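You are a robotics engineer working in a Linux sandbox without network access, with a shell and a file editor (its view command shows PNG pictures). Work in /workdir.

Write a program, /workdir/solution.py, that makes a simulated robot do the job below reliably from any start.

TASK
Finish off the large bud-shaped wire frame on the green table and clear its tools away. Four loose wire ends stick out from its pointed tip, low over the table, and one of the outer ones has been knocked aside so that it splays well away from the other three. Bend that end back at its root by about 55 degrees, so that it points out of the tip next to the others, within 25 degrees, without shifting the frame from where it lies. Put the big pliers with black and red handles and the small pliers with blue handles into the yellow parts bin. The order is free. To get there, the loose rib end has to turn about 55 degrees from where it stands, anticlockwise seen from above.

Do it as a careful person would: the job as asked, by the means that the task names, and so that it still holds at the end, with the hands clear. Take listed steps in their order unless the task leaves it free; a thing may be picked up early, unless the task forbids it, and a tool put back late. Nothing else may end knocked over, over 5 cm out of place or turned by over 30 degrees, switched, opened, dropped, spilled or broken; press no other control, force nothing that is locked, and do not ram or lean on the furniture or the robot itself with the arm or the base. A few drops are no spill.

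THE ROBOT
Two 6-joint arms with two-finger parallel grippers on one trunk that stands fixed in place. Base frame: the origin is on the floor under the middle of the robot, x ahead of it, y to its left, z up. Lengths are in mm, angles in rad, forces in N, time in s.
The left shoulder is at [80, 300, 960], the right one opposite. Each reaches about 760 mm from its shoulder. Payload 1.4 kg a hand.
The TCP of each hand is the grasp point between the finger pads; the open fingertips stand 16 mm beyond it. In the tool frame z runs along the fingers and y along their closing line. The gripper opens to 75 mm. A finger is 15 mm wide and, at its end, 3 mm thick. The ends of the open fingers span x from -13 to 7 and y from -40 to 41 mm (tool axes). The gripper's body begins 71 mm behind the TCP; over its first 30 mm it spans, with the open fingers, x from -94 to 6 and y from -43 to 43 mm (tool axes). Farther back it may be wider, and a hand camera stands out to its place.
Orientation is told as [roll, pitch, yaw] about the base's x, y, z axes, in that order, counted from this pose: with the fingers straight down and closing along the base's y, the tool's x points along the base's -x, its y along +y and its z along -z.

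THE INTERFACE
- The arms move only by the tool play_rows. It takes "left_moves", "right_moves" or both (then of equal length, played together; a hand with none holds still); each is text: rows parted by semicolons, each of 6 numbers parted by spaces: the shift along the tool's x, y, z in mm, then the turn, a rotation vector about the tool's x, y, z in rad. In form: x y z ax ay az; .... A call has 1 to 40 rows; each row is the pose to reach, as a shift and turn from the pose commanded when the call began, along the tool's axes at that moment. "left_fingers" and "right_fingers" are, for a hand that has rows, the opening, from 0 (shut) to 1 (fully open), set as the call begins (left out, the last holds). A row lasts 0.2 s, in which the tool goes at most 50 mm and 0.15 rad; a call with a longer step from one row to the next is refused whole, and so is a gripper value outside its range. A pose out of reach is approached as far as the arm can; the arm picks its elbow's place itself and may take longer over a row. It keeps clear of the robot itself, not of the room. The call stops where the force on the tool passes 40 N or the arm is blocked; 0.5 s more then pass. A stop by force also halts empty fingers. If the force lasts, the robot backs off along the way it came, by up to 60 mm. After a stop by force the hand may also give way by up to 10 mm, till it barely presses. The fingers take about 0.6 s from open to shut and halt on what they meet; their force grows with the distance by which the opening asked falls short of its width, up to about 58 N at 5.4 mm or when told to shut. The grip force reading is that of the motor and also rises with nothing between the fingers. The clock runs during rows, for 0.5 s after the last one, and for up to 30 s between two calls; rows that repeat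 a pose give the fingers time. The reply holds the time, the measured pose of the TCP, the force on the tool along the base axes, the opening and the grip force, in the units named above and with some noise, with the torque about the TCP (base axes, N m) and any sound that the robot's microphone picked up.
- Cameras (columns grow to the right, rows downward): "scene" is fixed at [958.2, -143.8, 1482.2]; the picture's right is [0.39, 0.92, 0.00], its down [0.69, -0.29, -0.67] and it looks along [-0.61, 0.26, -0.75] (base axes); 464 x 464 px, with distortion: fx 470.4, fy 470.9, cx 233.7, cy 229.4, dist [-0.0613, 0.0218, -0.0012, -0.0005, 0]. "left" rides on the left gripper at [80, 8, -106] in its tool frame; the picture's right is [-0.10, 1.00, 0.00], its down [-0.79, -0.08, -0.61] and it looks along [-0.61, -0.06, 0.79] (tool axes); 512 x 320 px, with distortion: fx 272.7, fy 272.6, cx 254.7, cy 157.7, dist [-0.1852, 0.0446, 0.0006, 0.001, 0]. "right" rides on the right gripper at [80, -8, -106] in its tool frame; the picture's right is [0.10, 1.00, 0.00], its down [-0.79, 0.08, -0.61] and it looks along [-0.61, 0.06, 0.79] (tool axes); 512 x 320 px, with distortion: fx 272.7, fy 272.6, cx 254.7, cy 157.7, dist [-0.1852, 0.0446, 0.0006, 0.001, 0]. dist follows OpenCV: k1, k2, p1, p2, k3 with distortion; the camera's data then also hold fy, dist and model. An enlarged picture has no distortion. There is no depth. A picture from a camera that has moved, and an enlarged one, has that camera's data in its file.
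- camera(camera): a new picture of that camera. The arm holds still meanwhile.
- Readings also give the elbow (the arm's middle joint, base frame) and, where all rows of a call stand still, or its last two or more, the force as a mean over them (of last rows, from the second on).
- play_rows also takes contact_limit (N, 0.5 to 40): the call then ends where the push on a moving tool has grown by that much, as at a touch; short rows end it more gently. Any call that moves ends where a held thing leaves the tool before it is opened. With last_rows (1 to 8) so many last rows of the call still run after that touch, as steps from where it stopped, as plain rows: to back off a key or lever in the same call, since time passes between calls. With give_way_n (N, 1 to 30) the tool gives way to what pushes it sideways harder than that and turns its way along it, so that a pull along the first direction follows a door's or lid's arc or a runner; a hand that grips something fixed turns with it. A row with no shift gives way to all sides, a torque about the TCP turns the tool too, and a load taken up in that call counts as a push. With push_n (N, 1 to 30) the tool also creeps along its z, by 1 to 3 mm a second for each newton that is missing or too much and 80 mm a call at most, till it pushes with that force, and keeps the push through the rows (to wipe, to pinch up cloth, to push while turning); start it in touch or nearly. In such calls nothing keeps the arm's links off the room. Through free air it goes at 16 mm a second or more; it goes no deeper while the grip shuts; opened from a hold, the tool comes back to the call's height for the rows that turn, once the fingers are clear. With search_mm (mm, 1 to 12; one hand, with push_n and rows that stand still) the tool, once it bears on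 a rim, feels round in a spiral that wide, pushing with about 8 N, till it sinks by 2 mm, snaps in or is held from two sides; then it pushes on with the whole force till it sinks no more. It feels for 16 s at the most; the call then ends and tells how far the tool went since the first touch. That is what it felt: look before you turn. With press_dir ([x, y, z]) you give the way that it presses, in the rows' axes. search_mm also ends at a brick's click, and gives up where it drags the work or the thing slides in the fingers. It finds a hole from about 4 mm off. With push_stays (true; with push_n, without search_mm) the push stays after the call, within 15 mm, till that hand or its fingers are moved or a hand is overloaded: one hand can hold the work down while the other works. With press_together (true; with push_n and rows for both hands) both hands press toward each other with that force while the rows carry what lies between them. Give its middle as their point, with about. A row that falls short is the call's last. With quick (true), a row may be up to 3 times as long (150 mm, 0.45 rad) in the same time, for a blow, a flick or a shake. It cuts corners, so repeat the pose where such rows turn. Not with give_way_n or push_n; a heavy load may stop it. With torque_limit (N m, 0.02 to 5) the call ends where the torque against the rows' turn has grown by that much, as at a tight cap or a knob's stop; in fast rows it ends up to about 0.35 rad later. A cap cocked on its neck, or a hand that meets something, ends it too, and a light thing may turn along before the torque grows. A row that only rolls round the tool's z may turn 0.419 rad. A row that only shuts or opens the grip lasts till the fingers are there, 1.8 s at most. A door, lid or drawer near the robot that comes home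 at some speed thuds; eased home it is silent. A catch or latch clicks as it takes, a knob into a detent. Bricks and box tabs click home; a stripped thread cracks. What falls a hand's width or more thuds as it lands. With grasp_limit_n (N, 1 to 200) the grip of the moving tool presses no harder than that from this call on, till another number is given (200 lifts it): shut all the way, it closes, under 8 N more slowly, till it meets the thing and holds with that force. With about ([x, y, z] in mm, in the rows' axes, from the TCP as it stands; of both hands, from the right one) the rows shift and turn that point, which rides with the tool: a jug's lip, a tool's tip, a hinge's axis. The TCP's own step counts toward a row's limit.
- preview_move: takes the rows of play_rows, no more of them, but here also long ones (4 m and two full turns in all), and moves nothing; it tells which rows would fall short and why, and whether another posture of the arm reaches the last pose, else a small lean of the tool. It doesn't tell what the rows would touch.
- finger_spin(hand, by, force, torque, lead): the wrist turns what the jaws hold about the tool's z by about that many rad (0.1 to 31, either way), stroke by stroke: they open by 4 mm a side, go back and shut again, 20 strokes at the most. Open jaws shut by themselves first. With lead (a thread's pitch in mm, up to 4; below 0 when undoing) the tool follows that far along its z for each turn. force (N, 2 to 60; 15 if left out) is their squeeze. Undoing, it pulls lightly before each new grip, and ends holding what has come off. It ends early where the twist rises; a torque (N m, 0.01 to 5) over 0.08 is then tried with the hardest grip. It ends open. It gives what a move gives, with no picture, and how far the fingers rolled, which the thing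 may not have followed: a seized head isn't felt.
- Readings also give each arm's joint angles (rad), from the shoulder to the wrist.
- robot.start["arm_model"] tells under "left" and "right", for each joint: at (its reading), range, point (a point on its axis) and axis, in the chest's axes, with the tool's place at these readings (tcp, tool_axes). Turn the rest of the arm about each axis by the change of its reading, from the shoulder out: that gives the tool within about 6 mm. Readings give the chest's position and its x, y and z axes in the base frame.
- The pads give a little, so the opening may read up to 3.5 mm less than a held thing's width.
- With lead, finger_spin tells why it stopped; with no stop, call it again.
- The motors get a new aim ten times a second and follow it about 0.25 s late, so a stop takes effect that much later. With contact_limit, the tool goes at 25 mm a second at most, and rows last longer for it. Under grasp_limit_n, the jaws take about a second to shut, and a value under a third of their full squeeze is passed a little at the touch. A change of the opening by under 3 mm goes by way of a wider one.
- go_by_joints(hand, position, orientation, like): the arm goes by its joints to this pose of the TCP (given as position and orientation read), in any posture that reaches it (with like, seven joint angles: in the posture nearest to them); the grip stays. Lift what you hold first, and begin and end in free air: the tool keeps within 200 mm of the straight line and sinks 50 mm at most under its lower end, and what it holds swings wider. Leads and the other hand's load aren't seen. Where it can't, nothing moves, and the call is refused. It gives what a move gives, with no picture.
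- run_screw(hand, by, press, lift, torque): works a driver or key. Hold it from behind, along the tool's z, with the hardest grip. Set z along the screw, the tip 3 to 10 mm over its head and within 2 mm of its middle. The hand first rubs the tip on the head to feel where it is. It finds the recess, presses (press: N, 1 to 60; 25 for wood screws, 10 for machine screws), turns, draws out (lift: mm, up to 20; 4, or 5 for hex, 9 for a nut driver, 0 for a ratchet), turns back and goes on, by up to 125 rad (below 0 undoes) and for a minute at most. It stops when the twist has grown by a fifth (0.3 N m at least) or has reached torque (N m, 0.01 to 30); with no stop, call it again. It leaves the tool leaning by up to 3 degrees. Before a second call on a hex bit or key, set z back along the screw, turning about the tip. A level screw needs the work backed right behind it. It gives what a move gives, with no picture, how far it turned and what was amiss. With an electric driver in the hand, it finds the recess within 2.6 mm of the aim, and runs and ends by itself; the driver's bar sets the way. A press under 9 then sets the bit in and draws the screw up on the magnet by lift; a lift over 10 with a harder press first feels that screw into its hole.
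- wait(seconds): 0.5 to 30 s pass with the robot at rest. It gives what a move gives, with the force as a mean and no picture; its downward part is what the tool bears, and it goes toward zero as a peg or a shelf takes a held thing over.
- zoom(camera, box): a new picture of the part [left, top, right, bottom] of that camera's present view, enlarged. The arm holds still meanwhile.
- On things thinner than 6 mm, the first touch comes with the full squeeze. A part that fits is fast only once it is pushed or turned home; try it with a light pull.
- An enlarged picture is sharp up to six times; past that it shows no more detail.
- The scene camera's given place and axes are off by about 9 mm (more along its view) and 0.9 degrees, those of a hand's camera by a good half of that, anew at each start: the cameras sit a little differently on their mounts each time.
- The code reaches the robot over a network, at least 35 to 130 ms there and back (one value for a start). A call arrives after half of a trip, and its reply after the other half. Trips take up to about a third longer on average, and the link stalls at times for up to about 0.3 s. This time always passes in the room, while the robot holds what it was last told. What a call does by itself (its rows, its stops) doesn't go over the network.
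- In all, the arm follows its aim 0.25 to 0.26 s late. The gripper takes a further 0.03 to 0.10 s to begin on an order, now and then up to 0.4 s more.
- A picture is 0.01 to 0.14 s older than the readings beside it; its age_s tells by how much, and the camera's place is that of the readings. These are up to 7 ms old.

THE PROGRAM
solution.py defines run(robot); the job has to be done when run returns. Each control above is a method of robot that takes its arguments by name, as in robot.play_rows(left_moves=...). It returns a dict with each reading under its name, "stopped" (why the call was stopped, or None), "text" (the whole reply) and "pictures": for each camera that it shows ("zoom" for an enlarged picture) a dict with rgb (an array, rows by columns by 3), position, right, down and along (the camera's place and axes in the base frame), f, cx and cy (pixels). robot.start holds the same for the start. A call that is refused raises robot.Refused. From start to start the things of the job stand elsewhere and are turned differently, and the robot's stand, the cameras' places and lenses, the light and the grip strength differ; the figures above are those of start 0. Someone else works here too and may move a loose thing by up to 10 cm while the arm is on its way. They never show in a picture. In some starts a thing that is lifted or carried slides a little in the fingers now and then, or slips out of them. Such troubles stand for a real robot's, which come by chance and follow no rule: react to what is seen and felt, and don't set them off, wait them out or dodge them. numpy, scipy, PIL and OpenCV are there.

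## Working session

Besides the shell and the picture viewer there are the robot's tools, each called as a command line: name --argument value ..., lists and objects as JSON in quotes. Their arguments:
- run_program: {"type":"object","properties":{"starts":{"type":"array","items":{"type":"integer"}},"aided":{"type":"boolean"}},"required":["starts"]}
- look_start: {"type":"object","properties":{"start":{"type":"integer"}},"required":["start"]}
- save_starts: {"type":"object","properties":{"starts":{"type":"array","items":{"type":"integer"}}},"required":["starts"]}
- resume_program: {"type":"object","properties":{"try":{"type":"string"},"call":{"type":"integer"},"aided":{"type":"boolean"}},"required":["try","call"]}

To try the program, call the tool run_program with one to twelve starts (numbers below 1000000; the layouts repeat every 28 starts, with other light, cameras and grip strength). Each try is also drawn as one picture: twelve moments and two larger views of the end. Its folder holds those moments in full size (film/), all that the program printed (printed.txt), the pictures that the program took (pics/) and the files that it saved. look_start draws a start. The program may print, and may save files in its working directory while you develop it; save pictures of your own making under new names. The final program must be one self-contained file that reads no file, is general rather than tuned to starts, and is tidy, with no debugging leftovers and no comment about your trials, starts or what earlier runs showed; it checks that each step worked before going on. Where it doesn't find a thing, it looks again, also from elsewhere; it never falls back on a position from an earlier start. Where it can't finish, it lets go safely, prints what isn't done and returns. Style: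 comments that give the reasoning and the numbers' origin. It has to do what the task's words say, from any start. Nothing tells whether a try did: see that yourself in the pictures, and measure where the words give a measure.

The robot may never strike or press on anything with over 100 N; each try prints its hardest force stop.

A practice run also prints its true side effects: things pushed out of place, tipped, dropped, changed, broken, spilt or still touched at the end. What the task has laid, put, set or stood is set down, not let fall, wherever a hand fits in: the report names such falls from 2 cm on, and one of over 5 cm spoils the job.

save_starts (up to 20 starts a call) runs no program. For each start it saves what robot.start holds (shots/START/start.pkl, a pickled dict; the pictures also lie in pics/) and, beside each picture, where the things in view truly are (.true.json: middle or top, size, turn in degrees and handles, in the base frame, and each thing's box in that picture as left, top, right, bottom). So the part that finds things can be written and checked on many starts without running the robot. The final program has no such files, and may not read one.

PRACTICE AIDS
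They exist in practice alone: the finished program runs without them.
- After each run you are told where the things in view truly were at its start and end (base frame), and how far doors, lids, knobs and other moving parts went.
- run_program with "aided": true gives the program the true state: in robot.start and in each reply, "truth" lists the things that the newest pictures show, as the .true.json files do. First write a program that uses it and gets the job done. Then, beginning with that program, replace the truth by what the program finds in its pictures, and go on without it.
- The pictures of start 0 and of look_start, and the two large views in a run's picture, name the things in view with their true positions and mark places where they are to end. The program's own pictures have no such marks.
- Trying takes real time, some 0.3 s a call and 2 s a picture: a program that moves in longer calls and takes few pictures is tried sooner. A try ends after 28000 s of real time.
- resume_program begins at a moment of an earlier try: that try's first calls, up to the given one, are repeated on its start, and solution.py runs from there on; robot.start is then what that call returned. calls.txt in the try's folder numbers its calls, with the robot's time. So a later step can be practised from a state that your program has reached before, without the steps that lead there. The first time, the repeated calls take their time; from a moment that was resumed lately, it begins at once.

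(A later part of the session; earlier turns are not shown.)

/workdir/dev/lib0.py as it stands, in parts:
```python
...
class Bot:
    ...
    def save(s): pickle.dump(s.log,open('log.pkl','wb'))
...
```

```bash
cd /workdir/dev/src; cat i_plan.py k_run.py
```

```text
# ---------------------------------------------------------------- planning the pliers' way

# Plans are compared by a price: about 1 for each thing that is a little worse than wanted.

# The way down into the bin, in its axes and from the pliers' last place. The big pair has only
# 11 mm to spare in the bin's length, so it passes the high back wall well clear of it, and is
# brought up against that wall before it passes the low front.
OVER_BIN = np.array([(0, -25, 142), (0, -14, 108), (0, 3, 76), (0, 3, 36), (0, 0, 0)])
HOLD_LIMITS = np.array([[-1, 0, -0.6], [1, 1, 0.6]])  # see Hold
BIN_LIMITS = np.array([[-35, -30, 0, -0.5, -0.2, 0.03], [35, 30, 1, 0.5, 0.2, 0.35]])  # see in_bin
HOPELESS = 200  # the price from which a plan isn't worth checking further


class Hold:
    """A hold across a handle (1 or -1) or the head (0), or an array of holds: the end that the
    camera is towards, the hand's pitch and lean, and its place along the pliers from the bow.

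    They are carried by the bow of one handle. There the pads bear along a line, and the hand is
    narrow; across both handles, the taper squeezes the pliers out of the fingers."""

    def __init__(self, pliers, handle, end, pitch, lean=0.0, along=0.0):
        self.pliers, self.handle = pliers, np.sign(handle)
        self.width = pliers.scale * (15 if np.all(handle) else 29)  # of a handle, of the head
        self.opening = self.width + 25 * pliers.scale  # the far finger goes between the handles
        axes = turn(Z, np.pi * np.round(end)) @ turn(Y, np.pi + pitch) @ turn(X, lean)
        rise = 9 * np.abs(np.sin(pitch)) + self.opening / 2 * np.abs(np.sin(lean)) - pliers.rest
        tips = np.multiply.outer(rise, Z) + np.multiply.outer(along * pliers.scale, X)
        self.hand = pose(tips - axes @ [-6, 0, 16], axes)  # the fingertips just touch the table
        self.price = (pitch / 0.4) ** 2 + (lean / 0.15) ** 2

    def grip(self, spread=0.0):
        """The hand in the pliers' axes."""
        return self.pliers.bow(self.handle, spread) @ self.hand


def summed(count, *parts):
    """The sum of prices for count choices. Each part is asked only about the choices that are
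    still hopeful, which saves most of the work."""
    price, hopeful = np.zeros(count), np.ones(count, bool)
    for part in parts:
        price[~hopeful] += HOPELESS
        if hopeful.any():
            price[hopeful] += part(hopeful)
        hopeful = price < HOPELESS
    return price


def reach_price(arm, poses):
    """For series of hand poses (first axis): joints near their limits."""
    reach = arm.reach(poses).min(0)
    return short_of(reach, 0.25, 0.15) + (reach < 0.05) * HOPELESS * (1.05 - reach)


def room_price(arm, poses, opening, for_fingers, for_rest):
    """For series of hand poses: less room than wanted for the fingers and the rest of the arm.
    No room at all costs 80. The table doesn't count, as the fingers are to touch it."""
    centres, radii = arm.balls(poses, opening, loaded=False)
    wanted = np.where(radii < 2, for_fingers, for_rest)
    share = ((arm.room.distance(centres) - radii) / wanted).min((0, 2))
    price = short_of(share, 1, 0.25) + short_of(share, 0.4, 0.05)
    return np.minimum(price, 90 + 20 * np.abs(share))


def approach(hands):
    """From hand poses at the table straight up to over the handles, then back along the fingers."""
    return np.array([hands, *(pose(26 * Z) @ hands @ pose(-back * Z) for back in (0, 22, 65))])


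def table_prices(arm, hands, opening):
    """The parts of the price for taking pliers from the table, or laying them there."""
    return (lambda k: reach_price(arm, approach(hands[k])[::3]),
            lambda k: room_price(arm, approach(hands[k])[[0, 1, 3]], opening, 24, 28))


def in_bin(hold, choices):
    """A choice is the place on the bin's floor, the end that the jaws point to, a slant to the
    bin's length, a slope, and a lean that keeps the free handle uphill. Gives the pliers' poses
    in the bin's axes."""
    x, y, end, slant, slope, lean = np.moveaxis(choices, -1, 0)
    axes = turn(Z, np.pi * (np.round(end) - 0.5) + slant) @ turn(Y, slope)
    axes = axes @ turn(X, -hold.handle * lean)
    centres, radii = hold.pliers.balls(0.0)
    lowest = (axes[..., 2, :] @ centres.T - radii).min(-1)
    return pose(np.stack([x, y, BIN_FLOOR - lowest], -1), axes)


def bin_prices(arm, hold, grip, spread, choices):
    """The parts of the price for setting the pliers down in the bin."""
    room, pliers = arm.room, hold.pliers
    ends = in_bin(hold, choices)
    run = room.bin @ pose(OVER_BIN)[:, None] @ ends

    def lying_well(k):
        """Clear of the walls, with the back one counted 4 mm farther off, and nearly level."""
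        centres, radii = pliers.balls(spread)
        centres = carry(run[[1, 4]][:, k], centres) - 4 * room.bin[:3, 1]
        spare = (box_distance(centres, placed(room.bin, BIN_WALLS)) - radii).min((0, 2))
        price = short_of(spare, 6 if pliers.scale == 1 else 16, 2.5) + 100 * short_of(spare, 0, 10)
        return price + ((ends[k, 2, 3] - BIN_FLOOR - pliers.rest) / 8) ** 2

    # Sloping pliers swing level as they are set down, so the hand goes on down to the floor.
    hands = run @ grip
    hands[4, :, 2, 3] -= carry(hands[4], 16 * Z)[:, 0, 2] - room.bin[2, 3] - BIN_FLOOR - 3
    return (lying_well, lambda k: reach_price(arm, hands[[0, 4]][:, k]),
            lambda k: room_price(arm, hands[[1, 3, 4]][:, k], 25, 20, 20))


def plan_stowing(arm, pliers, anywhere):
    """For either handle and either end for the camera: a hold with which the pliers can be set in
    the bin, and its price. They are taken from where they lie, or from anywhere that suits."""
    def cost(choices):
        hold = Hold(pliers, *choices.T[:3])
        parts = bin_prices(arm, hold, hold.grip(), 0.0, choices[:, 3:])
        if not anywhere:
            hands = pliers.pose @ hold.grip(pliers.spread)
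            reaching, roomy = table_prices(arm, hands, hold.opening)
            parts = reaching, *parts, roomy
        return hold.price + summed(len(choices), *parts)
    plans = []
    for kind in grid([-1, 1], [0, 1]):
        limits = np.c_[HOLD_LIMITS, BIN_LIMITS]
        limits[:, :2] = kind
        choice, price = search(cost, *limits, 5000, 7)
        plans.append((Hold(pliers, *choice[:3]), price))
    return plans


def plan_placing(arm, hold, grip):
    """The pose in the bin's axes for pliers that are already held, and its price."""
    def cost(choices):
        return summed(len(choices), *bin_prices(arm, hold, grip, hold.pliers.spread, choices))
    choice, price = search(cost, *BIN_LIMITS, 8000, 8)
    return in_bin(hold, choice), price


def plan_relay(arm, pliers, next_arm):
    """A hold, and a free spot on the table from which next_arm can take the pliers to the bin; and
    the price of it all."""
    room = arm.room
    holds, prices = zip(*plan_stowing(next_arm, pliers, True))
    next_grips, prices = np.array([hold.grip() for hold in holds]), np.array(prices)

    def cost(choices):
        hold, kind = Hold(pliers, *choices.T[:3]), choices[:, 3].astype(int)
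        spots = lying(*choices[:, 4:].T, TABLE + pliers.rest)

        def lying_well(k):
            centres, radii = pliers.balls(0.1)
            spare = (room.distance(carry(spots[k], centres)) - radii).min(1)
            beyond = room.beyond_table(carry(spots[k], grid([-60, 60], [0], [0]))).max(1)
            return short_of(spare, 25, 5) + short_of(-beyond, 30, 12)
        stages = ((arm, pliers.pose @ hold.grip(pliers.spread)), (arm, spots @ hold.grip()),
                  (next_arm, spots @ next_grips[kind]))
        reaching, roomy = zip(*(table_prices(*stage, hold.opening) for stage in stages))
        price = hold.price + prices[kind] + apart(spots, pliers.pose) / 200
        return price + summed(len(choices), lying_well, *reaching, *roomy)
    # After the hold come which of the four holds follows, and the spot's x, y and heading.
    limits = np.c_[HOLD_LIMITS, [[0, 220, -250, -4], [3.99, 620, 520, 4]]]
    choice, price = search(cost, *limits, 40000, 10)
    return Hold(pliers, *choice[:3]), lying(*choice[4:], TABLE + pliers.rest), price


def plan_drag(arm, pliers, handle):
    """For pliers that lie too close to something: a hold on that handle or the head, two spots to
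    drag them to, and the price. The first is straight along them, which draws them out from among
    wires; at the second an upright hand is to have 100 mm of room over the bows."""
    room, (centres, radii) = arm.room, pliers.balls(pliers.spread)
    over_bows = grid([-36 * pliers.scale], [0], [40, 100, 160])

    def spare(poses):
        return (room.distance(carry(poses, centres)) - radii).min(-1)

    def ways(choices):
        drawn = pliers.pose @ pose(np.multiply.outer(np.outer([0, 0.5, 1], choices[:, 4]), X))
        twists = np.multiply.outer([0.15, 0.4, 0.7, 1], choices[:, 5:] @ np.eye(6)[2:5])
        return np.r_[drawn, nudged(drawn[-1], twists)]

    def cost(choices):
        hold, way = Hold(pliers, handle, *choices.T[:4]), ways(choices)
        hands = way @ hold.grip(pliers.spread)

        def lying_well(k):
            above = room.distance(carry(way[-1, k], over_bows)).min(1)
            beyond = room.beyond_table(carry(way[-1, k], grid([-60, 60], [0], [0]))).max(1)
            gaps = spare(way[:, k])
            drawing = short_of(gaps[1], np.minimum(gaps[0], 15), 2)
            drawing += short_of(-room.beyond_table(way[2, k, :3, 3]), 30, 12)
            return (drawing + short_of(gaps[2:].min(0), 15, 3) + short_of(above, 100, 15)
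                    + short_of(-beyond, 30, 12))
        stages = zip(*(table_prices(arm, at, hold.opening) for at in hands[[0, 2, -1]]))
        length = apart(way[0], way[2]) + apart(way[2], way[-1])
        price = hold.price + np.abs(choices[:, 5]) + length / 100
        return price + summed(len(choices), lying_well, *sum(stages, ()))
    along = (-45, 10) if handle else (98, 98)  # the head is widest 98 mm from the bows
    # After the hold come how far they are drawn, and their turn and shift from there.
    limits = np.c_[[0, 1], [-0.7, 0.7], [-0.45, 0.45], along,
                   [-70, 70], [-0.6, 0.6], [-150, 150], [-150, 150]]
    choice, price = search(cost, *limits, 20000, 12)
    return Hold(pliers, handle, *choice[:4]), ways(choice[None])[[2, -1], 0], price


# ---------------------------------------------------------------- the whole job

class Job:
    def __init__(self, robot):
        self.robot, self.room = robot, Room()
        self.eyes = [Eye(Arm(robot, name, self.room)) for name in ("left", "right")]
        # The big pair's grips are red for their first 33 mm, the small pair's blue all along.
        # The big pair goes first, as it needs the whole length of the bin's floor.
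        self.room.pliers = [Pliers("big pliers", 1.0, "red", -5),
                            Pliers("blue pliers", 0.8, "blue", -110)]
        self.stowers = [Stower(self.eyes, pliers) for pliers in self.room.pliers]

    def survey(self):
        """Find the frame from the scene camera, with the arms elsewhere if they hide it, and get
        a first idea of the rest."""
        room = self.room
        # The hands' distance from the shoulders, their swing outwards, and their height.
        for aside in None, (330, 0.3, 1000), (230, -0.6, 1060), (250, 0.5, 1100):
            for arm in room.arms if aside else []:
                radius, swing, height = aside
                at_shoulder = lying(*arm.base[:2], swing * arm.side, height)
                arm.glide(at_shoulder @ pose(radius * X, turn(Y, np.pi)))
            wide = self.robot.camera(camera="scene")["pictures"]["scene"]
            found = find_frame(self.robot, wide)
            if found:
                break
        else:
            raise Trouble("the wire frame can't be found")
        room.frame, correction = found
        for arm in room.arms:
            arm.misreading = Misreading(arm.base)  # it is told relative to the frame
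        view = View(wide)
        view.pose = correction @ view.pose
        colours = Colours(view)
        see_bin(room, colours)
        room.mandrel = None
        see_mandrel(room, colours)
        for pliers in room.pliers:
            found, spread, score = pliers.find(colours)
            # They are small in this picture; this is only a hint of where to look first.
            if score > (0.6 if pliers.pose is None else 0.9) and not pliers.stowed:
                pliers.pose, pliers.spread = found, spread
        print("\nsurvey", room.frame[:2, 3].round(), [None if T is None else (T[:2, 3].round().tolist(), round(np.degrees(heading(T)))) for T in (room.bin, room.mandrel, *(p.pose for p in room.pliers))])  # DBG

    def get_ready(self):
        """Survey the table, set both arms right, and look at the bin till its front is known."""
        room = self.room
        room.floor = TABLE + BIN_SIZE[2]
        self.survey()
        for eye in self.eyes:
            eye.calibrate()
            eye.arm.park()
        views = scan(self.eyes, room.bin, 0.7)
        if not any(see_bin(room, colours) and room.knows_front for colours in views):
            raise Trouble("the parts bin can't be found")
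        for arm in room.arms:
            arm.park()
        room.floor = TABLE

    def bend(self):
        left, right = self.eyes
        self.room.target = None
        left.arm.park()
        Bender(right).bend(Holder(left))

    def clear_hands(self):
        for stower in self.stowers:
            stower.make_safe()
        for arm in self.room.arms:
            arm.leave_frame()
            if self.room.frame is not None:
                arm.park()


def run(robot):
    """Each step gets ten goes, as pliers may slip several times in a row."""
    job = Job(robot)
    steps = [(f"The {each.pliers.name} are not in the bin", each.stow) for each in job.stowers]
    steps.append(("The wire end is not bent back", job.bend))
    steps = steps[STEPS]  # DBG
    ready = False
    for failure, step in steps:
        for _ in range(10):
            try:
                if not ready:
                    job.get_ready()
                step()
                ready = True
            except (Trouble, robot.Refused) as trouble:
                print(f"Trouble: {trouble}.")
                ready = False
            try:
                job.clear_hands()
            except (Trouble, robot.Refused) as trouble:
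                print(f"Trouble: {trouble}.")
            if ready:
                break
        else:
            print(f"NOT DONE: {failure}.")
```

```bash
cd /workdir/dev/src; cat j_stow.py
```

```text
# ---------------------------------------------------------------- putting the pliers away

def scan(eyes, hint, dip):
    """Yields the colours of ever new views, each from the hand that is nearer to the place: two of
    where a thing is thought to be, then one each along the near side of the table."""
    places = [(place, 1) for place in grid([400], [150, 400, -100, 550, -300], [TABLE])]
    for place, count in places if hint is None else [(hint[:3, 3], 2), *places]:
        eye = min(eyes, key=lambda eye: np.linalg.norm(place - eye.arm.base))
        for _ in eye.stands(place, (330, 420), 45, dip, count):
            eye.study(carry(eye.room.frame, WIRE), 0.5)
            yield eye.look()
        eye.arm.park()


def differ(A, B):
    """How far two poses of a hand are apart, with 1 rad counted as 120 mm."""
    return np.linalg.norm(twist_between(A, B) * np.repeat([120, 1], 3))


class Stower:
    """Puts one pair of pliers into the bin. Things may be moved at any time and the pliers may
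    slide in the fingers, so every approach ends with a fresh look."""

    def __init__(self, eyes, pliers):
        self.eyes, self.pliers, self.room = eyes, pliers, eyes[0].room
        self.eye = self.arm = self.hold = None  # of the hand at work
        self.grip = None  # that hand in the pliers' axes, while it holds them
        self.home = None  # where it took them from

    def inside_bin(self, lies):
        ends = inside_of(self.room.bin, carry(lies, grid([-60, 60], [0], [0])))
        return (np.abs(ends) < BIN_SIZE * [1, 1, 0.6]).all()

    def see_pliers(self, colours, least):
        """Whether they show; they are sought where they were first. Whole pliers score about 1.5,
        and 1 behind the fingers; what is merely dark or of their colour scores about 0.6."""
        pliers, room, fits = self.pliers, self.room, []
        if pliers.pose is not None:
            near = pliers.flat(pliers.pose) @ pliers.bow(0, 0)
            fits.append(pliers.fit(colours, near, [0, 0, 0.2], [25, 25, 14]))
            if self.inside_bin(pliers.pose):
                # There they may lie aslant, and on the other pair, which spoils their outline.
                near = pliers.pose @ pliers.bow(0, 0)
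                found, spread, score = pliers.fit(colours, near, [0.4, 0.2, 0.2], [25, 30, 20])
                fits.append((found, spread, score + 0.3))
        if all(score < 1.2 for _, _, score in fits):
            fits.append(pliers.find(colours))
        found, spread, score = max(fits, key=lambda fit: fit[2])
        print("\nsee", [round(f[2], 2) for f in fits], "spread %.2f" % spread, found[:3, 3].round(), "%.0f" % np.degrees(heading(found)), end=" ")  # DBG
        if score < least:
            return False
        pliers.pose, pliers.spread, pliers.stowed = found, spread, self.inside_bin(found)
        see_mandrel(room, colours)
        return True

    def locate(self):
        """From above all low things, as they may not be where they were."""
        self.room.floor = TABLE + BIN_SIZE[2]
        views = scan(self.eyes, self.pliers.pose, 1.0)
        if not any(self.see_pliers(colours, 1.05) for colours in views):
            raise Trouble(f"the {self.pliers.name} can't be found")
        self.room.floor = TABLE

    def plan(self, detours):
        """The hand, its hold, what to do with the pliers, and where to leave them if that isn't
        the bin. Where no hand has room both at the pliers and in the bin, they are carried to a
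        better spot first, or else dragged there. Each such detour makes the next dearer, so that
        they come to an end. A price of 90 means no room at all (see room_price)."""
        pliers, relay, drag = self.pliers, 8 + 10 * detours, 16 + 10 * detours
        plans = [(price, eye, hold, self.bring_to_bin, None) for eye in self.eyes
                 for hold, price in plan_stowing(eye.arm, pliers, False)]
        if all(plan[0] > relay + 1 for plan in plans):
            eye = min(self.eyes, key=lambda eye: apart(pliers.pose, pose(eye.arm.base)))
            for next_eye in self.eyes:
                hold, spot, price = plan_relay(eye.arm, pliers, next_eye.arm)
                plans.append((price + relay, eye, hold, self.carry_to, spot))
        if all(plan[0] > drag + 10 for plan in plans):
            for eye, handle in product(self.eyes, (-1, 0, 1)):
                hold, spot, price = plan_drag(eye.arm, pliers, handle)
                plans.append((price + drag, eye, hold, self.drag_to, spot))
        price, *plan = min(plans, key=lambda plan: plan[0])
        print("\nplans", [int(p[0]) for p in plans], plan[0].arm.name, plan[1].handle, plan[1].hand[:3, 2].round(2).tolist(), plan[2].__name__, plan[3] is not None and plan[3][..., :2, 3].round().tolist())  # DBG
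        if price > 90 + 10 * detours:
            raise Trouble(f"no hand has room to move the {pliers.name}")
        return plan

    def grasp(self):
        """Whether the pliers are between the fingers; if not, the hand is clear of them again."""
        arm, pliers, hold = self.arm, self.pliers, self.hold
        goal = planned = pliers.pose @ hold.grip(pliers.spread)
        hover = approach(planned)[3]
        arm.grip(hold.opening, grasp_limit_n=200)
        price = room_price(arm, approach(planned[None]), hold.opening, 24, 28)[0]
        arm.go(hover, 25)
        self.eye.study(carry(self.room.frame, WIRE), 0.5)
        for stage in 3, 2:  # a look from 90 mm and one from 50; if they have moved, plan anew
            arm.settle(approach(goal)[stage], 4)
            seen = self.see_pliers(self.eye.look(), 0.8)
            goal = pliers.pose @ hold.grip(pliers.spread)
            tighter = room_price(arm, approach(goal[None]), hold.opening, 24, 28)[0] > price + 8
            print("tight %.1f" % price, tighter, end=" ")  # DBG
            if not seen or tighter or differ(planned, goal) > 25:
                arm.glide(hover)
                return False
        above = approach(goal)[1]
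        arm.settle(above)
        gone = arm.lower(45)
        print("\npick gone", gone, state(arm.robot))  # DBG
        # The handles are 19 mm high at most: a touch within the first 14 of 26 mm is on them.
        if gone is not None and gone > 14:
            arm.grip(0)
            print("width", arm.reading("grip_width"), arm.reading("grasp_force"), (above[2, 3] - arm.pose[2, 3]).round(1))  # DBG
            low = above[2, 3] - arm.pose[2, 3] > gone - 7  # not backed off by a stop
            if low and 0.6 < arm.reading("grip_width") / hold.width < 1.4:
                self.home = pliers.flat(pliers.pose)
                self.take_up(hold.grip(pliers.spread))
                return True
            arm.grip(hold.opening)
        arm.glide(above, hover, step=10)
        return False

    def lift(self):
        """Whether the pliers hang well, a little over the table. The hand was pressing on that, so
        it takes more than one move to get there."""
        arm = self.arm
        _, above, behind, _ = approach(arm.pose)
        way = [above, behind] if arm.clearance(behind) > 12 else [above]
        self.move(arm.glide(*way, step=10))
        arm.settle(way[-1], 6)
        return self.sit_well(self.eye.look())

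    def take_up(self, grip, swings=(0.0,)):
        """From now on the arm reckons with the pliers, swung about the pads by any of these."""
        centres, radii = self.pliers.balls(self.pliers.spread)
        spins = turn(np.linalg.inv(self.hold.hand)[:3, 1], swings)
        self.grip = grip
        self.arm.load = np.vstack([np.c_[inside_of(grip, centres) @ spin.T, radii, 0 * radii]
                                   for spin in spins])

    def move(self, stopped):
        if stopped:
            raise Trouble(f"the {self.arm.name} hand was stopped: {stopped}")

    def holds(self):
        return self.grip is not None and self.arm.reading("grip_width") > 5

    def sit_well(self, colours):
        """Whether the pliers are much as they were taken. They may have opened, slid along the
        pads, or swung about the line between them."""
        pliers, hold, hand = self.pliers, self.hold, self.arm.pose
        if not self.holds():
            raise Trouble(f"the {pliers.name} slipped out of the hand")
        near = hand @ np.linalg.inv(hold.hand)
        # Their weight can only swing the jaws down. As the fingers hide much of them, a swing has
        # to fit clearly better than none.
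        fits = [pliers.fit(colours, near @ pose(0 * Z, turn(Y, swing)), [0.15, swivel, 0.15],
                           [25, 2, 6], hold.handle)
                for swing, swivel in ((0, 0.08), (0.2, 0.15), (0.6, 0.3), (1.2, 0.3))]
        best = np.argmax([score for _, _, score in fits] - np.array([0, 0.1, 0.15, 0.15]))
        found, spread, score = fits[best]
        print("\nin hand", [round(f[2], 2) for f in fits], "spread %.2f" % spread, (twist_between(np.eye(4), np.linalg.inv(near) @ found @ pliers.bow(hold.handle, spread)) * np.repeat([57.3, 1], 3)).round(1), self.arm.reading("grip_width"), state(self.arm.robot))  # DBG
        # With half of them hidden, about 1 is the most that they score, and half of that against
        # a dark ground. If the picture doesn't tell, the arm reckons with any swing.
        if score < (0.45 if best < 2 else 0.7):
            self.take_up(hold.grip(pliers.spread), (0, 0.4, 0.8, 1.2))
            return False
        pliers.spread = spread
        self.take_up(np.linalg.inv(found) @ hand)
        return best < 2

    def shut(self):
        """Open pliers take too much room in the bin. Their joint is loose: the free handle falls
        shut once it lies uphill by 25 to 35 degrees, so it is tilted by 45."""
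        arm = self.arm
        lies = arm.pose @ np.linalg.inv(self.grip)
        x, y, z, yaw = DICE.uniform([-80, -80, -10, -1], [80, 80, 100, 1], (4000, 4)).T
        level = pose(lies[:3, 3]) @ lying(x, y, heading(lies) + yaw, z)
        tilted = level @ pose(0 * Z, turn(X, -0.8 * self.hold.handle))
        poses = arm.nearest_free(tilted @ self.grip, 25)
        if len(poses):
            arm.go(poses[0], 25)
            self.pliers.spread = 0.05  # the look over the bin checks it

    def let_go(self, *way_out):
        """Open by 9 mm a side, as there may be no more room, and leave."""
        arm, pliers = self.arm, self.pliers
        pliers.pose = arm.pose @ np.linalg.inv(self.grip)
        arm.grip(min(arm.reading("grip_width") + 18, OPEN))
        self.grip, arm.load = None, arm.load[:0]
        self.move(arm.glide(*way_out, step=10))

    def lay_down(self, spot):
        """Pliers that hang from the fingers touch with their jaws first, and swing about those."""
        arm, pliers = self.arm, self.pliers
        goal = spot @ self.hold.grip(pliers.spread)
        above = approach(goal)[1]
        sag = carry(spot - goal @ np.linalg.inv(self.grip), 100 * pliers.scale * X)[0]
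        first = pose(sag * (sag[2] > 10)) @ above
        if apart(arm.pose, above) > 30:
            arm.go(pose(20 * Z) @ first, 20)
            self.move(arm.glide(first, step=6))
        arm.settle(above, 4)
        if arm.lower(60) is None:
            raise Trouble(f"there is no table under the {pliers.name}")
        print("\nlaid", state(arm.robot))  # DBG
        self.let_go(*approach(arm.pose)[1:])

    def set_in_bin(self):
        """Whether the pliers were set down in the bin; if not, they are still in the hand."""
        arm, pliers, room, aim = self.arm, self.pliers, self.room, OVER_BIN
        for _ in range(6):
            if pliers.spread > 0.12:
                self.shut()
            spread = pliers.spread
            end, price = plan_placing(arm, self.hold, self.grip)
            print("placing", round(price, 1), end[:3, 3].round(), "lean %.0f" % np.degrees(end[2, 1]))  # DBG
            if price > 40:  # as they sit now, they or the hand would meet a wall
                return False
            planned = room.bin @ pose(aim[0]) @ end @ self.grip
            arm.go(planned, 25)
            arm.settle(planned, 4)
            colours = self.eye.look()
            if not self.sit_well(colours):
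                return False
            if not follow_bin(room, colours):
                raise Trouble("the parts bin isn't where it was")
            way = room.bin @ pose(aim) @ end @ self.grip
            print("hover", (twist_between(planned, way[0]) * np.repeat([57.3, 1], 3)).round(1), "believed", (np.linalg.inv(room.bin) @ arm.pose @ np.linalg.inv(self.grip))[:3, 3].round(1))  # DBG
            # After more than a small correction, look again from the new place.
            if differ(planned, way[0]) > 22 or pliers.spread > spread + 0.08:
                continue
            if self.descend(way):
                self.let_go(*way[-2::-1])
                arm.grip(OPEN)  # for a free view of them
                return True
            # High up it was the back wall that they met, low down the front: aim away from it.
            aim = aim + (-8 if arm.pose[2, 3] - way[-1][2, 3] > 90 else 8) * Y
            back = [at for at in way[:0:-1] if at[2, 3] > arm.pose[2, 3] - 5]
            self.move(arm.glide(*back, way[0], step=10))
        return False

    def descend(self, way):
        """In short moves, so that landing on a rim is felt before it presses. Whether the pliers
        then bear on the floor, or on the other pair, which is 19 mm thick."""
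        arm = self.arm
        arm.settle(way[0])
        for a, b in zip(way[:3], way[1:4]):
            for goal in steps_between(a, b, 20):
                for _ in range(2):  # the first try may go into the joints' friction
                    self.move(arm.glide(goal, step=6))
                    print("  d", twist_between(arm.pose, goal)[3:].round().astype(int), end="")  # DBG
                    if arm.pose[2, 3] - goal[2, 3] < 8:
                        break
                else:
                    return False
        arm.lower(60)
        print("\nabove the floor", (arm.pose - way[-1])[:3, 3].round(1), state(arm.robot))  # DBG
        return arm.pose[2, 3] - way[-1][2, 3] < 30

    def bring_to_bin(self, _):
        if not (self.lift() and self.set_in_bin()):
            self.lay_down(self.home)

    def carry_to(self, spot):
        self.lay_down(spot if self.lift() else self.home)

    def drag_to(self, spots):
        """With the fingertips 3 mm off the cloth, in short moves, and no farther if they catch."""
        arm = self.arm
        first = pose(3 * Z) @ arm.pose
        drawn, last = spots @ np.linalg.inv(self.home) @ first
        for goal in steps_between(first, drawn, 20) + steps_between(drawn, last, 25):
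            stopped = arm.glide(goal, step=6)
            print("  g", twist_between(arm.pose, goal)[3:].round().astype(int), end="")  # DBG
            if stopped or apart(arm.pose, goal) > 18:
                break
        arm.lower(25)
        print("\ndragged", state(arm.robot))  # DBG
        self.let_go(*approach(arm.pose)[1:])

    def stow(self):
        """They only count as stowed once a picture shows them lying in the bin."""
        pliers, room = self.pliers, self.room
        room.target, moves = pliers, 0
        self.locate()
        for _ in range(10):
            if pliers.stowed:
                return
            self.eye, self.hold, act, spot = self.plan(moves)
            self.arm = self.eye.arm
            for arm in set(room.arms) - {self.arm}:
                arm.park()
            if self.grasp():
                act(spot)
                moves += 1
            if not self.see_pliers(self.eye.look(), 0.95):
                self.locate()
        if not pliers.stowed:
            raise Trouble(f"the {pliers.name} are still outside the bin")

    def make_safe(self):
        """After trouble: pliers that are still held go back on the table."""
        if self.holds():
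            try:
                self.lay_down(self.home)
            except Trouble:
                if self.holds():
                    self.arm.lower(300)
                    self.let_go(pose(100 * Z) @ self.arm.pose)
        if self.grip is not None:
            self.let_go(self.arm.pose)
```

View /workdir/runs/042_start1008/film.png

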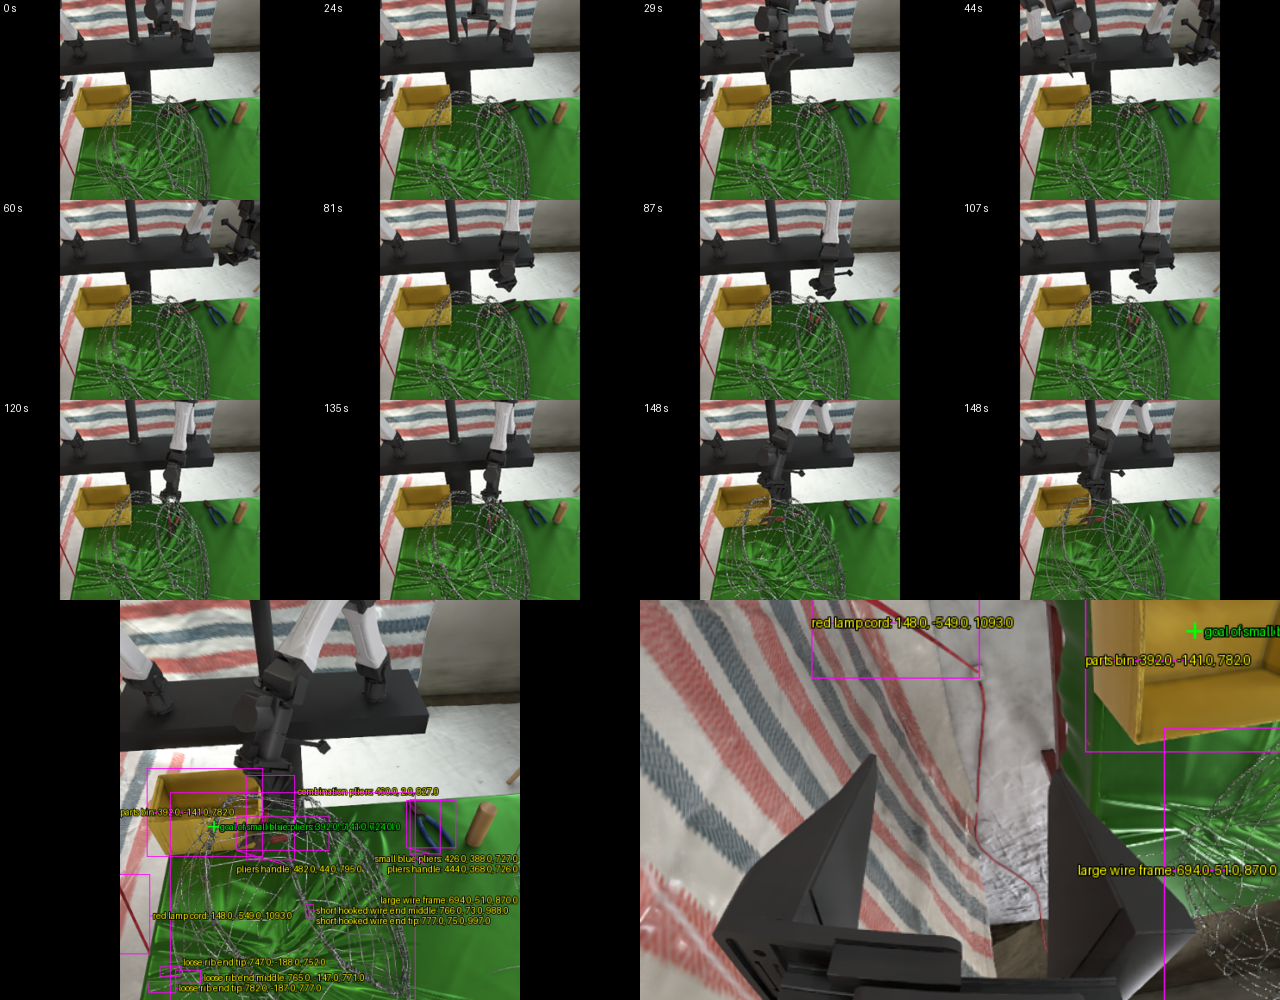

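```bash
cd /workdir; cat runs/042_start1008/log.txt | head -20 | cut -c1-1500; cat dev/x15.py; sed -n 55,76p runs/042_start1008/moves.txt | cut -c1-1500; ls runs/040_start1008/pics | sed -n 150,200p | tr '\n' ' '
```

```text
def run(robot):
    r=robot.start
    builtins.print(r['stopped'],{k:r[k] for k in('left_position','left_orientation','left_grip_width','left_ft_force','left_joint angles')})
    robot.camera(camera='left'); robot.camera(camera='scene'); r=robot.zoom(camera='scene',box=[0,80,340,340])
    builtins.print([(t['name'],t['centre'],t.get('yaw'),t.get('tilt')) for t in r['truth'] if t['name'] in('combination pliers','parts bin','large wire frame')])
1126_zoom.png 1127_zoom.json 1127_zoom.png 1130_zoom.json 1130_zoom.png 1133_zoom.json 1133_zoom.png 1137_zoom.json 1137_zoom.png 1140_zoom.json 1140_zoom.png 1145_zoom.json 1145_zoom.png 1147_right.json 1147_right.png 1150_zoom.json 1150_zoom.png 1152_right.json 1152_right.png 1156_zoom.json 1156_zoom.png 1158_left.json 1158_left.png 115_zoom.json 115_zoom.png 1162_zoom.json 1162_zoom.png 1164_left.json 1164_left.png 1168_zoom.json 1168_zoom.png 1170_right.json 1170_right.png 1174_zoom.json 1174_zoom.png 1177_left.json 1177_left.png 117_left.json 117_left.png 1181_zoom.json 1181_zoom.png 1183_right.json 1183_right.png 1185_scene.json 1185_scene.png 1186_zoom.json 1186_zoom.png 1187_zoom.json 1187_zoom.png 1188_zoom.json 1188_zoom.png 
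```

```bash
cd /workdir; rm -f viz/a.png; python3 - <<'E'
from PIL import Image
ims=[Image.open(p).convert('RGB') for p in ['runs/042_start1008/pics/091_left.png','runs/042_start1008/pics/093_zoom.png','runs/040_start1008/pics/087_left.png','runs/042_start1008/film/09_135s.png']]
W=1400;H=1100
c=Image.new('RGB',(W,H))
pos=[(0,0),(700,0),(0,550),(700,550)]
for im,p in zip(ims,pos):
    s=min(700/im.width,550/im.height)
    c.paste(im.resize((int(im.width*s),int(im.height*s)),Image.LANCZOS),p)
c.save('viz/a.png')
E
```

```text
(no output)
```

View /workdir/viz/a.png

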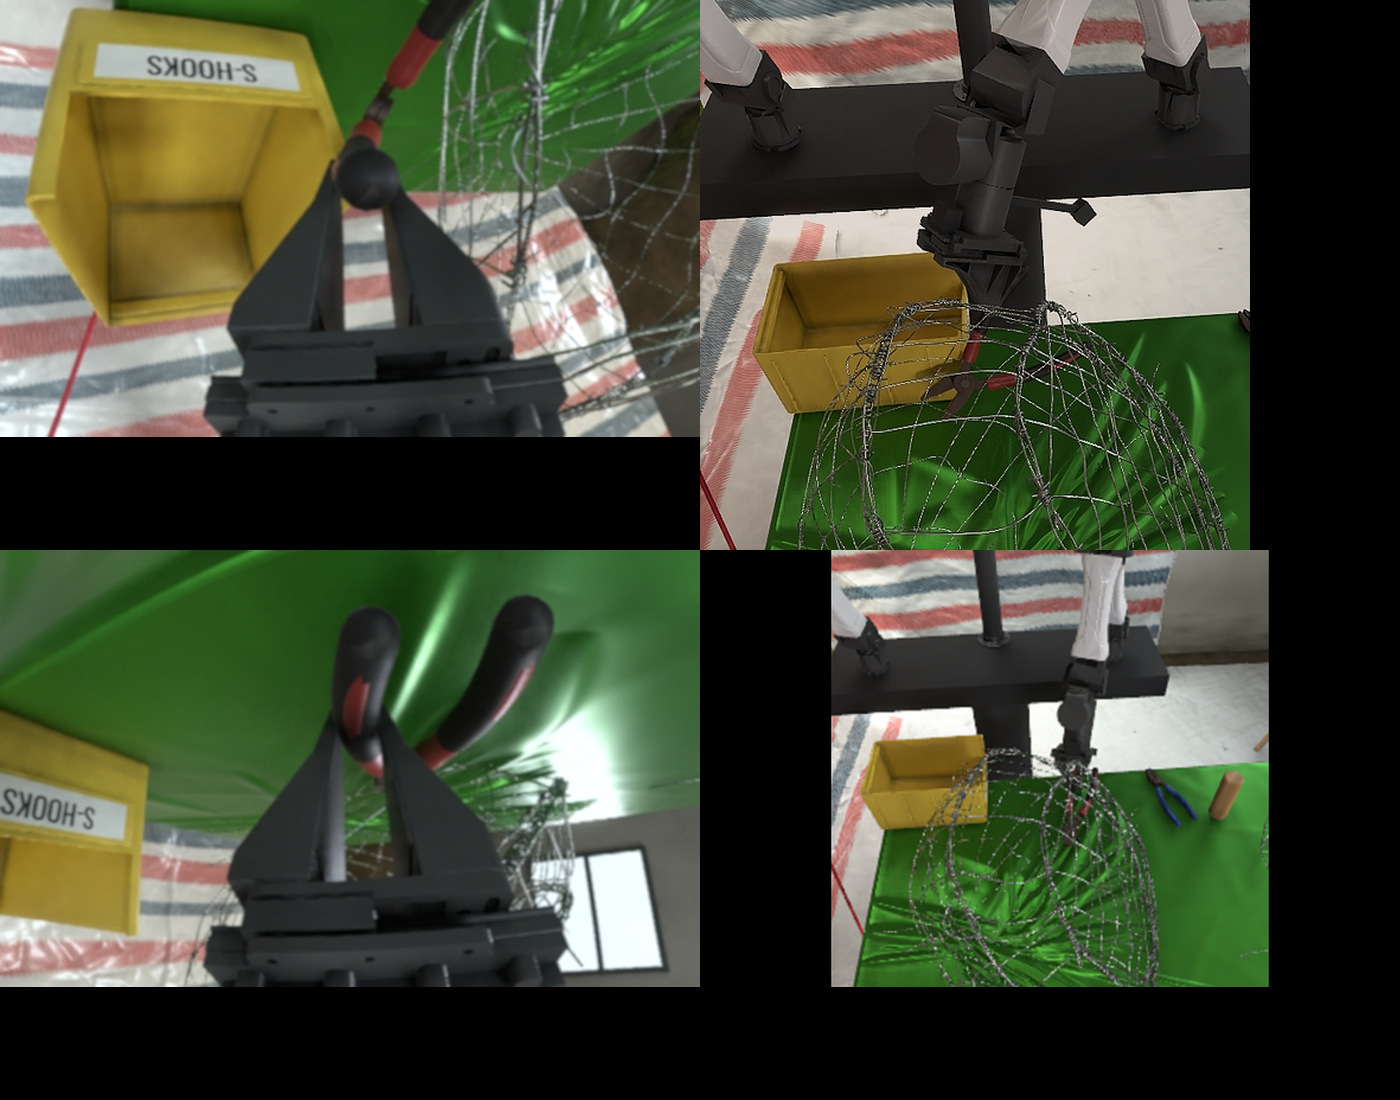

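resume_program --try "040_start1008" --call 71 --aided true

```text
start 1008: the program ran to its end; ended at 137 s after 3 calls; force stops 0; side effects: pliers is still touched; picture: runs/043_start1008/film.png
truly, at the start (base frame, mm): combination pliers middle [385.0, 214.0, 728.0], turned -71.0 degrees; scrap tray top [395.0, -140.0, 724.0], turned -180.0 degrees; small blue pliers middle [426.0, 388.0, 727.0], turned -159.0 degrees; parts bin middle [395.0, -140.0, 782.0], turned -180.0 degrees; loose rib end tip middle [717.0, -167.0, 777.0], turned to -0.0 degrees (shut 0.0, open 178.0); pliers handle middle [404.0, 236.0, 728.0], turned to 1.0 degrees (shut 0.0, open 32.0); loose rib end middle middle [709.0, -125.0, 771.0], turned to -0.0 degrees (shut 0.0, open 178.0); loose rib end tip middle [742.0, -142.0, 760.0], turned to -0.0 degrees (shut 0.0, open 178.0); red lamp cord middle [148.0, -549.0, 1093.0]; pliers handle middle [444.0, 368.0, 726.0], turned to 6.0 degrees (shut 0.0, open 32.0)
truly, at the end (base frame, mm): combination pliers middle [448.0, 164.0, 748.0], turned -19.0 degrees; scrap tray top [395.0, -140.0, 724.0], turned -180.0 degrees; small blue pliers middle [426.0, 388.0, 727.0], turned -159.0 degrees; pliers handle middle [442.0, 192.0, 747.0], turned to 0.2 degrees (shut 0.0, open 32.0); pliers handle middle [444.0, 368.0, 726.0], turned to 6.0 degrees (shut 0.0, open 32.0); straight wire end tip middle [570.0, 254.0, 869.0], turned to -0.0 degrees (shut 0.0, open 178.0); raised wire end middle middle [572.0, 144.0, 977.0], turned to 0.0 degrees (shut 0.0, open 178.0); red lamp cord middle [148.0, -549.0, 1093.0]; raised wire end tip middle [591.0, 158.0, 987.0], turned to -0.0 degrees (shut 0.0, open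 178.0); large wire frame middle [682.0, 85.0, 870.0], turned 180.0 degrees; parts bin middle [395.0, -140.0, 782.0], turned -180.0 degrees; thick wooden mandrel middle [485.0, 480.0, 780.0], turned -180.0 degrees; loose rib end tip middle [621.0, -88.0, 782.0], turned to -0.0 degrees (shut 0.0, open 178.0); loose rib end middle middle [647.0, -79.0, 770.0], turned to -0.0 degrees (shut 0.0, open 178.0); loose rib end middle middle [708.0, -124.0, 771.0], turned to -0.0 degrees (shut 0.0, open 178.0); short hooked wire end middle middle [758.0, 90.0, 988.0], turned to 0.0 degrees (shut 0.0, open 178.0)
truly, parts that move: loose rib end tip turns from 0 (shut) to 178 (open) degrees: -0 at the start, -0 to -0 on the way, -0 at the end; pliers handle turns from 0 (shut) to 32 (open) degrees: 1 at the start, 1 to 1 on the way, 1 at the end; loose rib end middle turns from 0 (shut) to 178 (open) degrees: -0 at the start, -0 to -0 on the way, -0 at the end; loose rib end tip turns from 0 (shut) to 178 (open) degrees: -0 at the start, -0 to -0 on the way, -0 at the end; pliers handle turns from 0 (shut) to 32 (open) degrees: 6 at the start, 6 to 6 on the way, 6 at the end; pliers handle turns from 0 (shut) to 32 (open) degrees: 1 at the start, 1 to 1 on the way, 1 at the end; short hooked wire end middle turns from 0 (shut) to 178 (open) degrees: 0 at the start, 0 to 0 on the way, 0 at the end; short hooked wire end tip turns from 0 (shut) to 178 (open) degrees: -0 at the start, -0 to -0 on the way, -0 at the end
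None {'left_position': [407.3, 163.5, 763.7], 'left_orientation': [0.019, -0.604, -0.331], 'left_grip_width': 15.6, 'left_ft_force': [-0.1, 0.4, -6.0], 'left_joint angles': [0.393, 0.452, 0.0, 2.351, -0.264, 1.625, 0.051]}
[('combination pliers', [448.0, 164.0, 748.0], -19.0, 6), ('large wire frame', [682.0, 85.0, 870.0], 180.0, 0), ('parts bin', [395.0, -140.0, 782.0], -180.0, 0)]
```

```bash
cd /workdir; cat runs/042_start1008/printed.txt | cut -c1-1200; wc runs/040_start1008/moves.txt; grep -n "" runs/040_start1008/moves.txt | sed -n 1,5p | cut -c1-400
```

```text
None {'left_position': [434.8, 10.2, 873.9], 'left_orientation': [0.291, -0.51, -1.19], 'left_grip_width': 15.5, 'left_ft_force': [-6.0, 6.0, -3.3], 'left_joint angles': [0.709, 0.485, 0.0, 1.723, 0.354, 1.609, -0.415]}
[('combination pliers', [460.0, 2.0, 827.0], -51.0, 52), ('parts bin', [392.0, -141.0, 782.0], -179.0, 0), ('large wire frame', [694.0, 51.0, 870.0], -168.0, 0)]wc: runs/040_start1008/moves.txt: No such file or directory
grep: runs/040_start1008/moves.txt: No such file or directory
```

```bash
cd /workdir/dev; cat t_pp.py; echo ------; cat t_dr.py; echo ------; cat fake.py; echo ------; cat load.py; cat build.sh final.sh
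```

```text
exec(open('/workdir/dev/fake.py').read())
def gs(h): return 'h%d z%s'%(h.handle,h.hand[:3,2].round(2))
for s in map(int,sys.argv[1:]):
    room,rb,L,R,T,C=world(s)
    for p in room.pliers:
        room.target=p; o='%2d %-4s'%(s,p.name); t0=time.time(); best=1e9
        for arm in(L,R):
            h,price=min(plan_stowing(arm,p,False),key=lambda x:x[1]); best=min(best,price)
            o+=' | %s %5.1f '%(arm.name[0],price)
            if price<80:
                e,_=plan_placing(arm,h,h.grip()); o+=gs(h)+' xy%.0f,%.0f hd%.0f ln%.0f'%(*e[:2,3],np.degrees(heading(e)),np.degrees(e[2,1]))
        o+=' %.0fs'%(time.time()-t0)
        if best>9:
            for arm in(L,R):
                h,spot,pr=plan_relay(L,p,arm); o+='\n      relay %s %.1f %s %s %.0f %.0fs'%(arm.name[0],pr,gs(h),spot[:2,3].round(),np.degrees(heading(spot)),time.time()-t0)
        print(o,flush=True); p.pose=None
------
exec(open('/workdir/dev/fake.py').read())
room,rb,L,R,T,C=world(27); room.frame=lying(658,127,0); room.bin=lying(366,-91,np.pi); room.mandrel=lying(471,523,0)
p=room.pliers[0]; room.target=p; p.pose=lying(448,214,np.radians(-153),729.5); p.spread=0.02
room.pliers[1].pose=lying(396,473,-0.14,727)
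c,r=p.balls(p.spread); print('spare',(room.distance(carry(p.pose,c))-r).min())
for arm in L,R:
  for k in range(2):
    t0=time.time(); h,w,pr=plan_drag(arm,p,0); print(arm.name,pr,w[:,:2,3].round().tolist(),np.degrees(heading(w)),[(room.distance(carry(a,c))-r).min().round() for a in w],h.hand[:3,2],time.time()-t0)
------
exec(open('/workdir/dev/load.py').read())
class Fake:
    def __init__(s,start):
        s.start=pickle.load(open(f'/workdir/shots/{start}/start.pkl','rb')); s.cmd={h:rd(s.start,h) for h in('left','right')}; s.w={'left':75,'right':75}; s.rows=0; s.calls=0
    def play_rows(s,**kw):
        s.calls+=1
        for h in s.cmd:
            if h+'_moves' in kw:
                R=np.array([r.split() for r in kw[h+'_moves'].split(';')],float); s.rows+=len(R)
                d=np.diff(np.vstack([0*R[:1],R]),axis=0); assert np.linalg.norm(d[:,:3],axis=1).max()<50 and np.linalg.norm(d[:,3:],axis=1).max()<0.15,(d.round(2))
                s.cmd[h]=s.cmd[h]@pose(R[-1,:3],rot(R[-1,3:]))
            if h+'_fingers' in kw: s.w[h]=75*kw[h+'_fingers']
        r={'stopped':None}
        for h in s.cmd:
            r[h+'_position']=s.cmd[h][:3,3]; r[h+'_orientation']=Rotation.from_matrix(s.cmd[h][:3,:3]*[-1,1,-1]).as_euler('xyz'); r[h+'_grip_width']=s.w[h]; r[h+'_grasp_force']=0
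        return r
def state(r): return ''
def world(s):
    room,T,C=layout(s); rb=Fake(s); return room,rb,Arm(rb,'left',room),Arm(rb,'right',room),T,C
------
import pickle,json,time,sys,glob
exec(''.join(open(f).read() for f in sorted(glob.glob('/workdir/dev/src/*.py'))))
np.set_printoptions(suppress=True,precision=2,linewidth=160)
def rd(r,h): return pose(r[h+'_position'],Rotation.from_euler('xyz',r[h+'_orientation']).as_matrix()@np.diag([-1.,1,-1]))
def truth(s):
    T={}
    for f in('scene','left','right'):
        for t in json.load(open(f'/workdir/shots/{s}/pics/000_{f}.true.json'))['things']: T[t['name']]=t
    return T
_ff=frame_field(); frame_field=lambda:_ff
def layout(s):
    T={}
    for k in(s%28,s%28+28):
        if k<32: T.update(truth(k))
    if 'large wire frame' in T: C=np.array(T['large wire frame']['centre'][:2])
    elif 'thick wooden mandrel' in T: C=np.array(T['thick wooden mandrel']['centre'][:2])-[-196,396]
    else: C=np.array({2:(706,134),7:(732,126),12:(684,84),15:(732,96),22:(648,150),23:(666,144),10:(683,34)}[s%28],float)
    r=Room(); r.frame=lying(*C,0)
    if 'parts bin' in T: b=T['parts bin']; r.bin=lying(*b['centre'][:2],np.radians(b['yaw']))
    r.mandrel=lying(*(C+[-196,396]),0)
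    for n,p in {'combination pliers':Pliers('big',1,'red',-5),'small blue pliers':Pliers('blue',.8,'blue',-110)}.items():
        if n in T: p.pose=lying(*T[n]['centre'][:2],np.radians(T[n]['yaw']),720+p.rest)@pose([0,12.5*p.scale,0])
        r.pliers.append(p)
    return r,T,C
def pic(run,n):
    f=glob.glob(f'/workdir/runs/{run}/pics/{n:03d}_*.png')[-1]; d=json.load(open(f[:-4]+'.json'))
    d={k:np.array(v) if isinstance(v,list) else v for k,v in d.items()}; d['rgb']=cv2.imread(f)[...,::-1].copy(); return d
#!/bin/bash
cd /workdir/dev; cat src/*.py $1 > ../solution.py; python3 -m py_compile ../solution.py && wc -l ../solution.py
#!/bin/bash
# the final file: the sources without their debugging lines
cd /workdir/dev; cat src/*.py | grep -v '# DBG' > ../solution.py; python3 -m py_compile ../solution.py && wc -l ../solution.py
awk 'length>100{print FILENAME":"FNR": "length}' ../solution.py | wc -l
```

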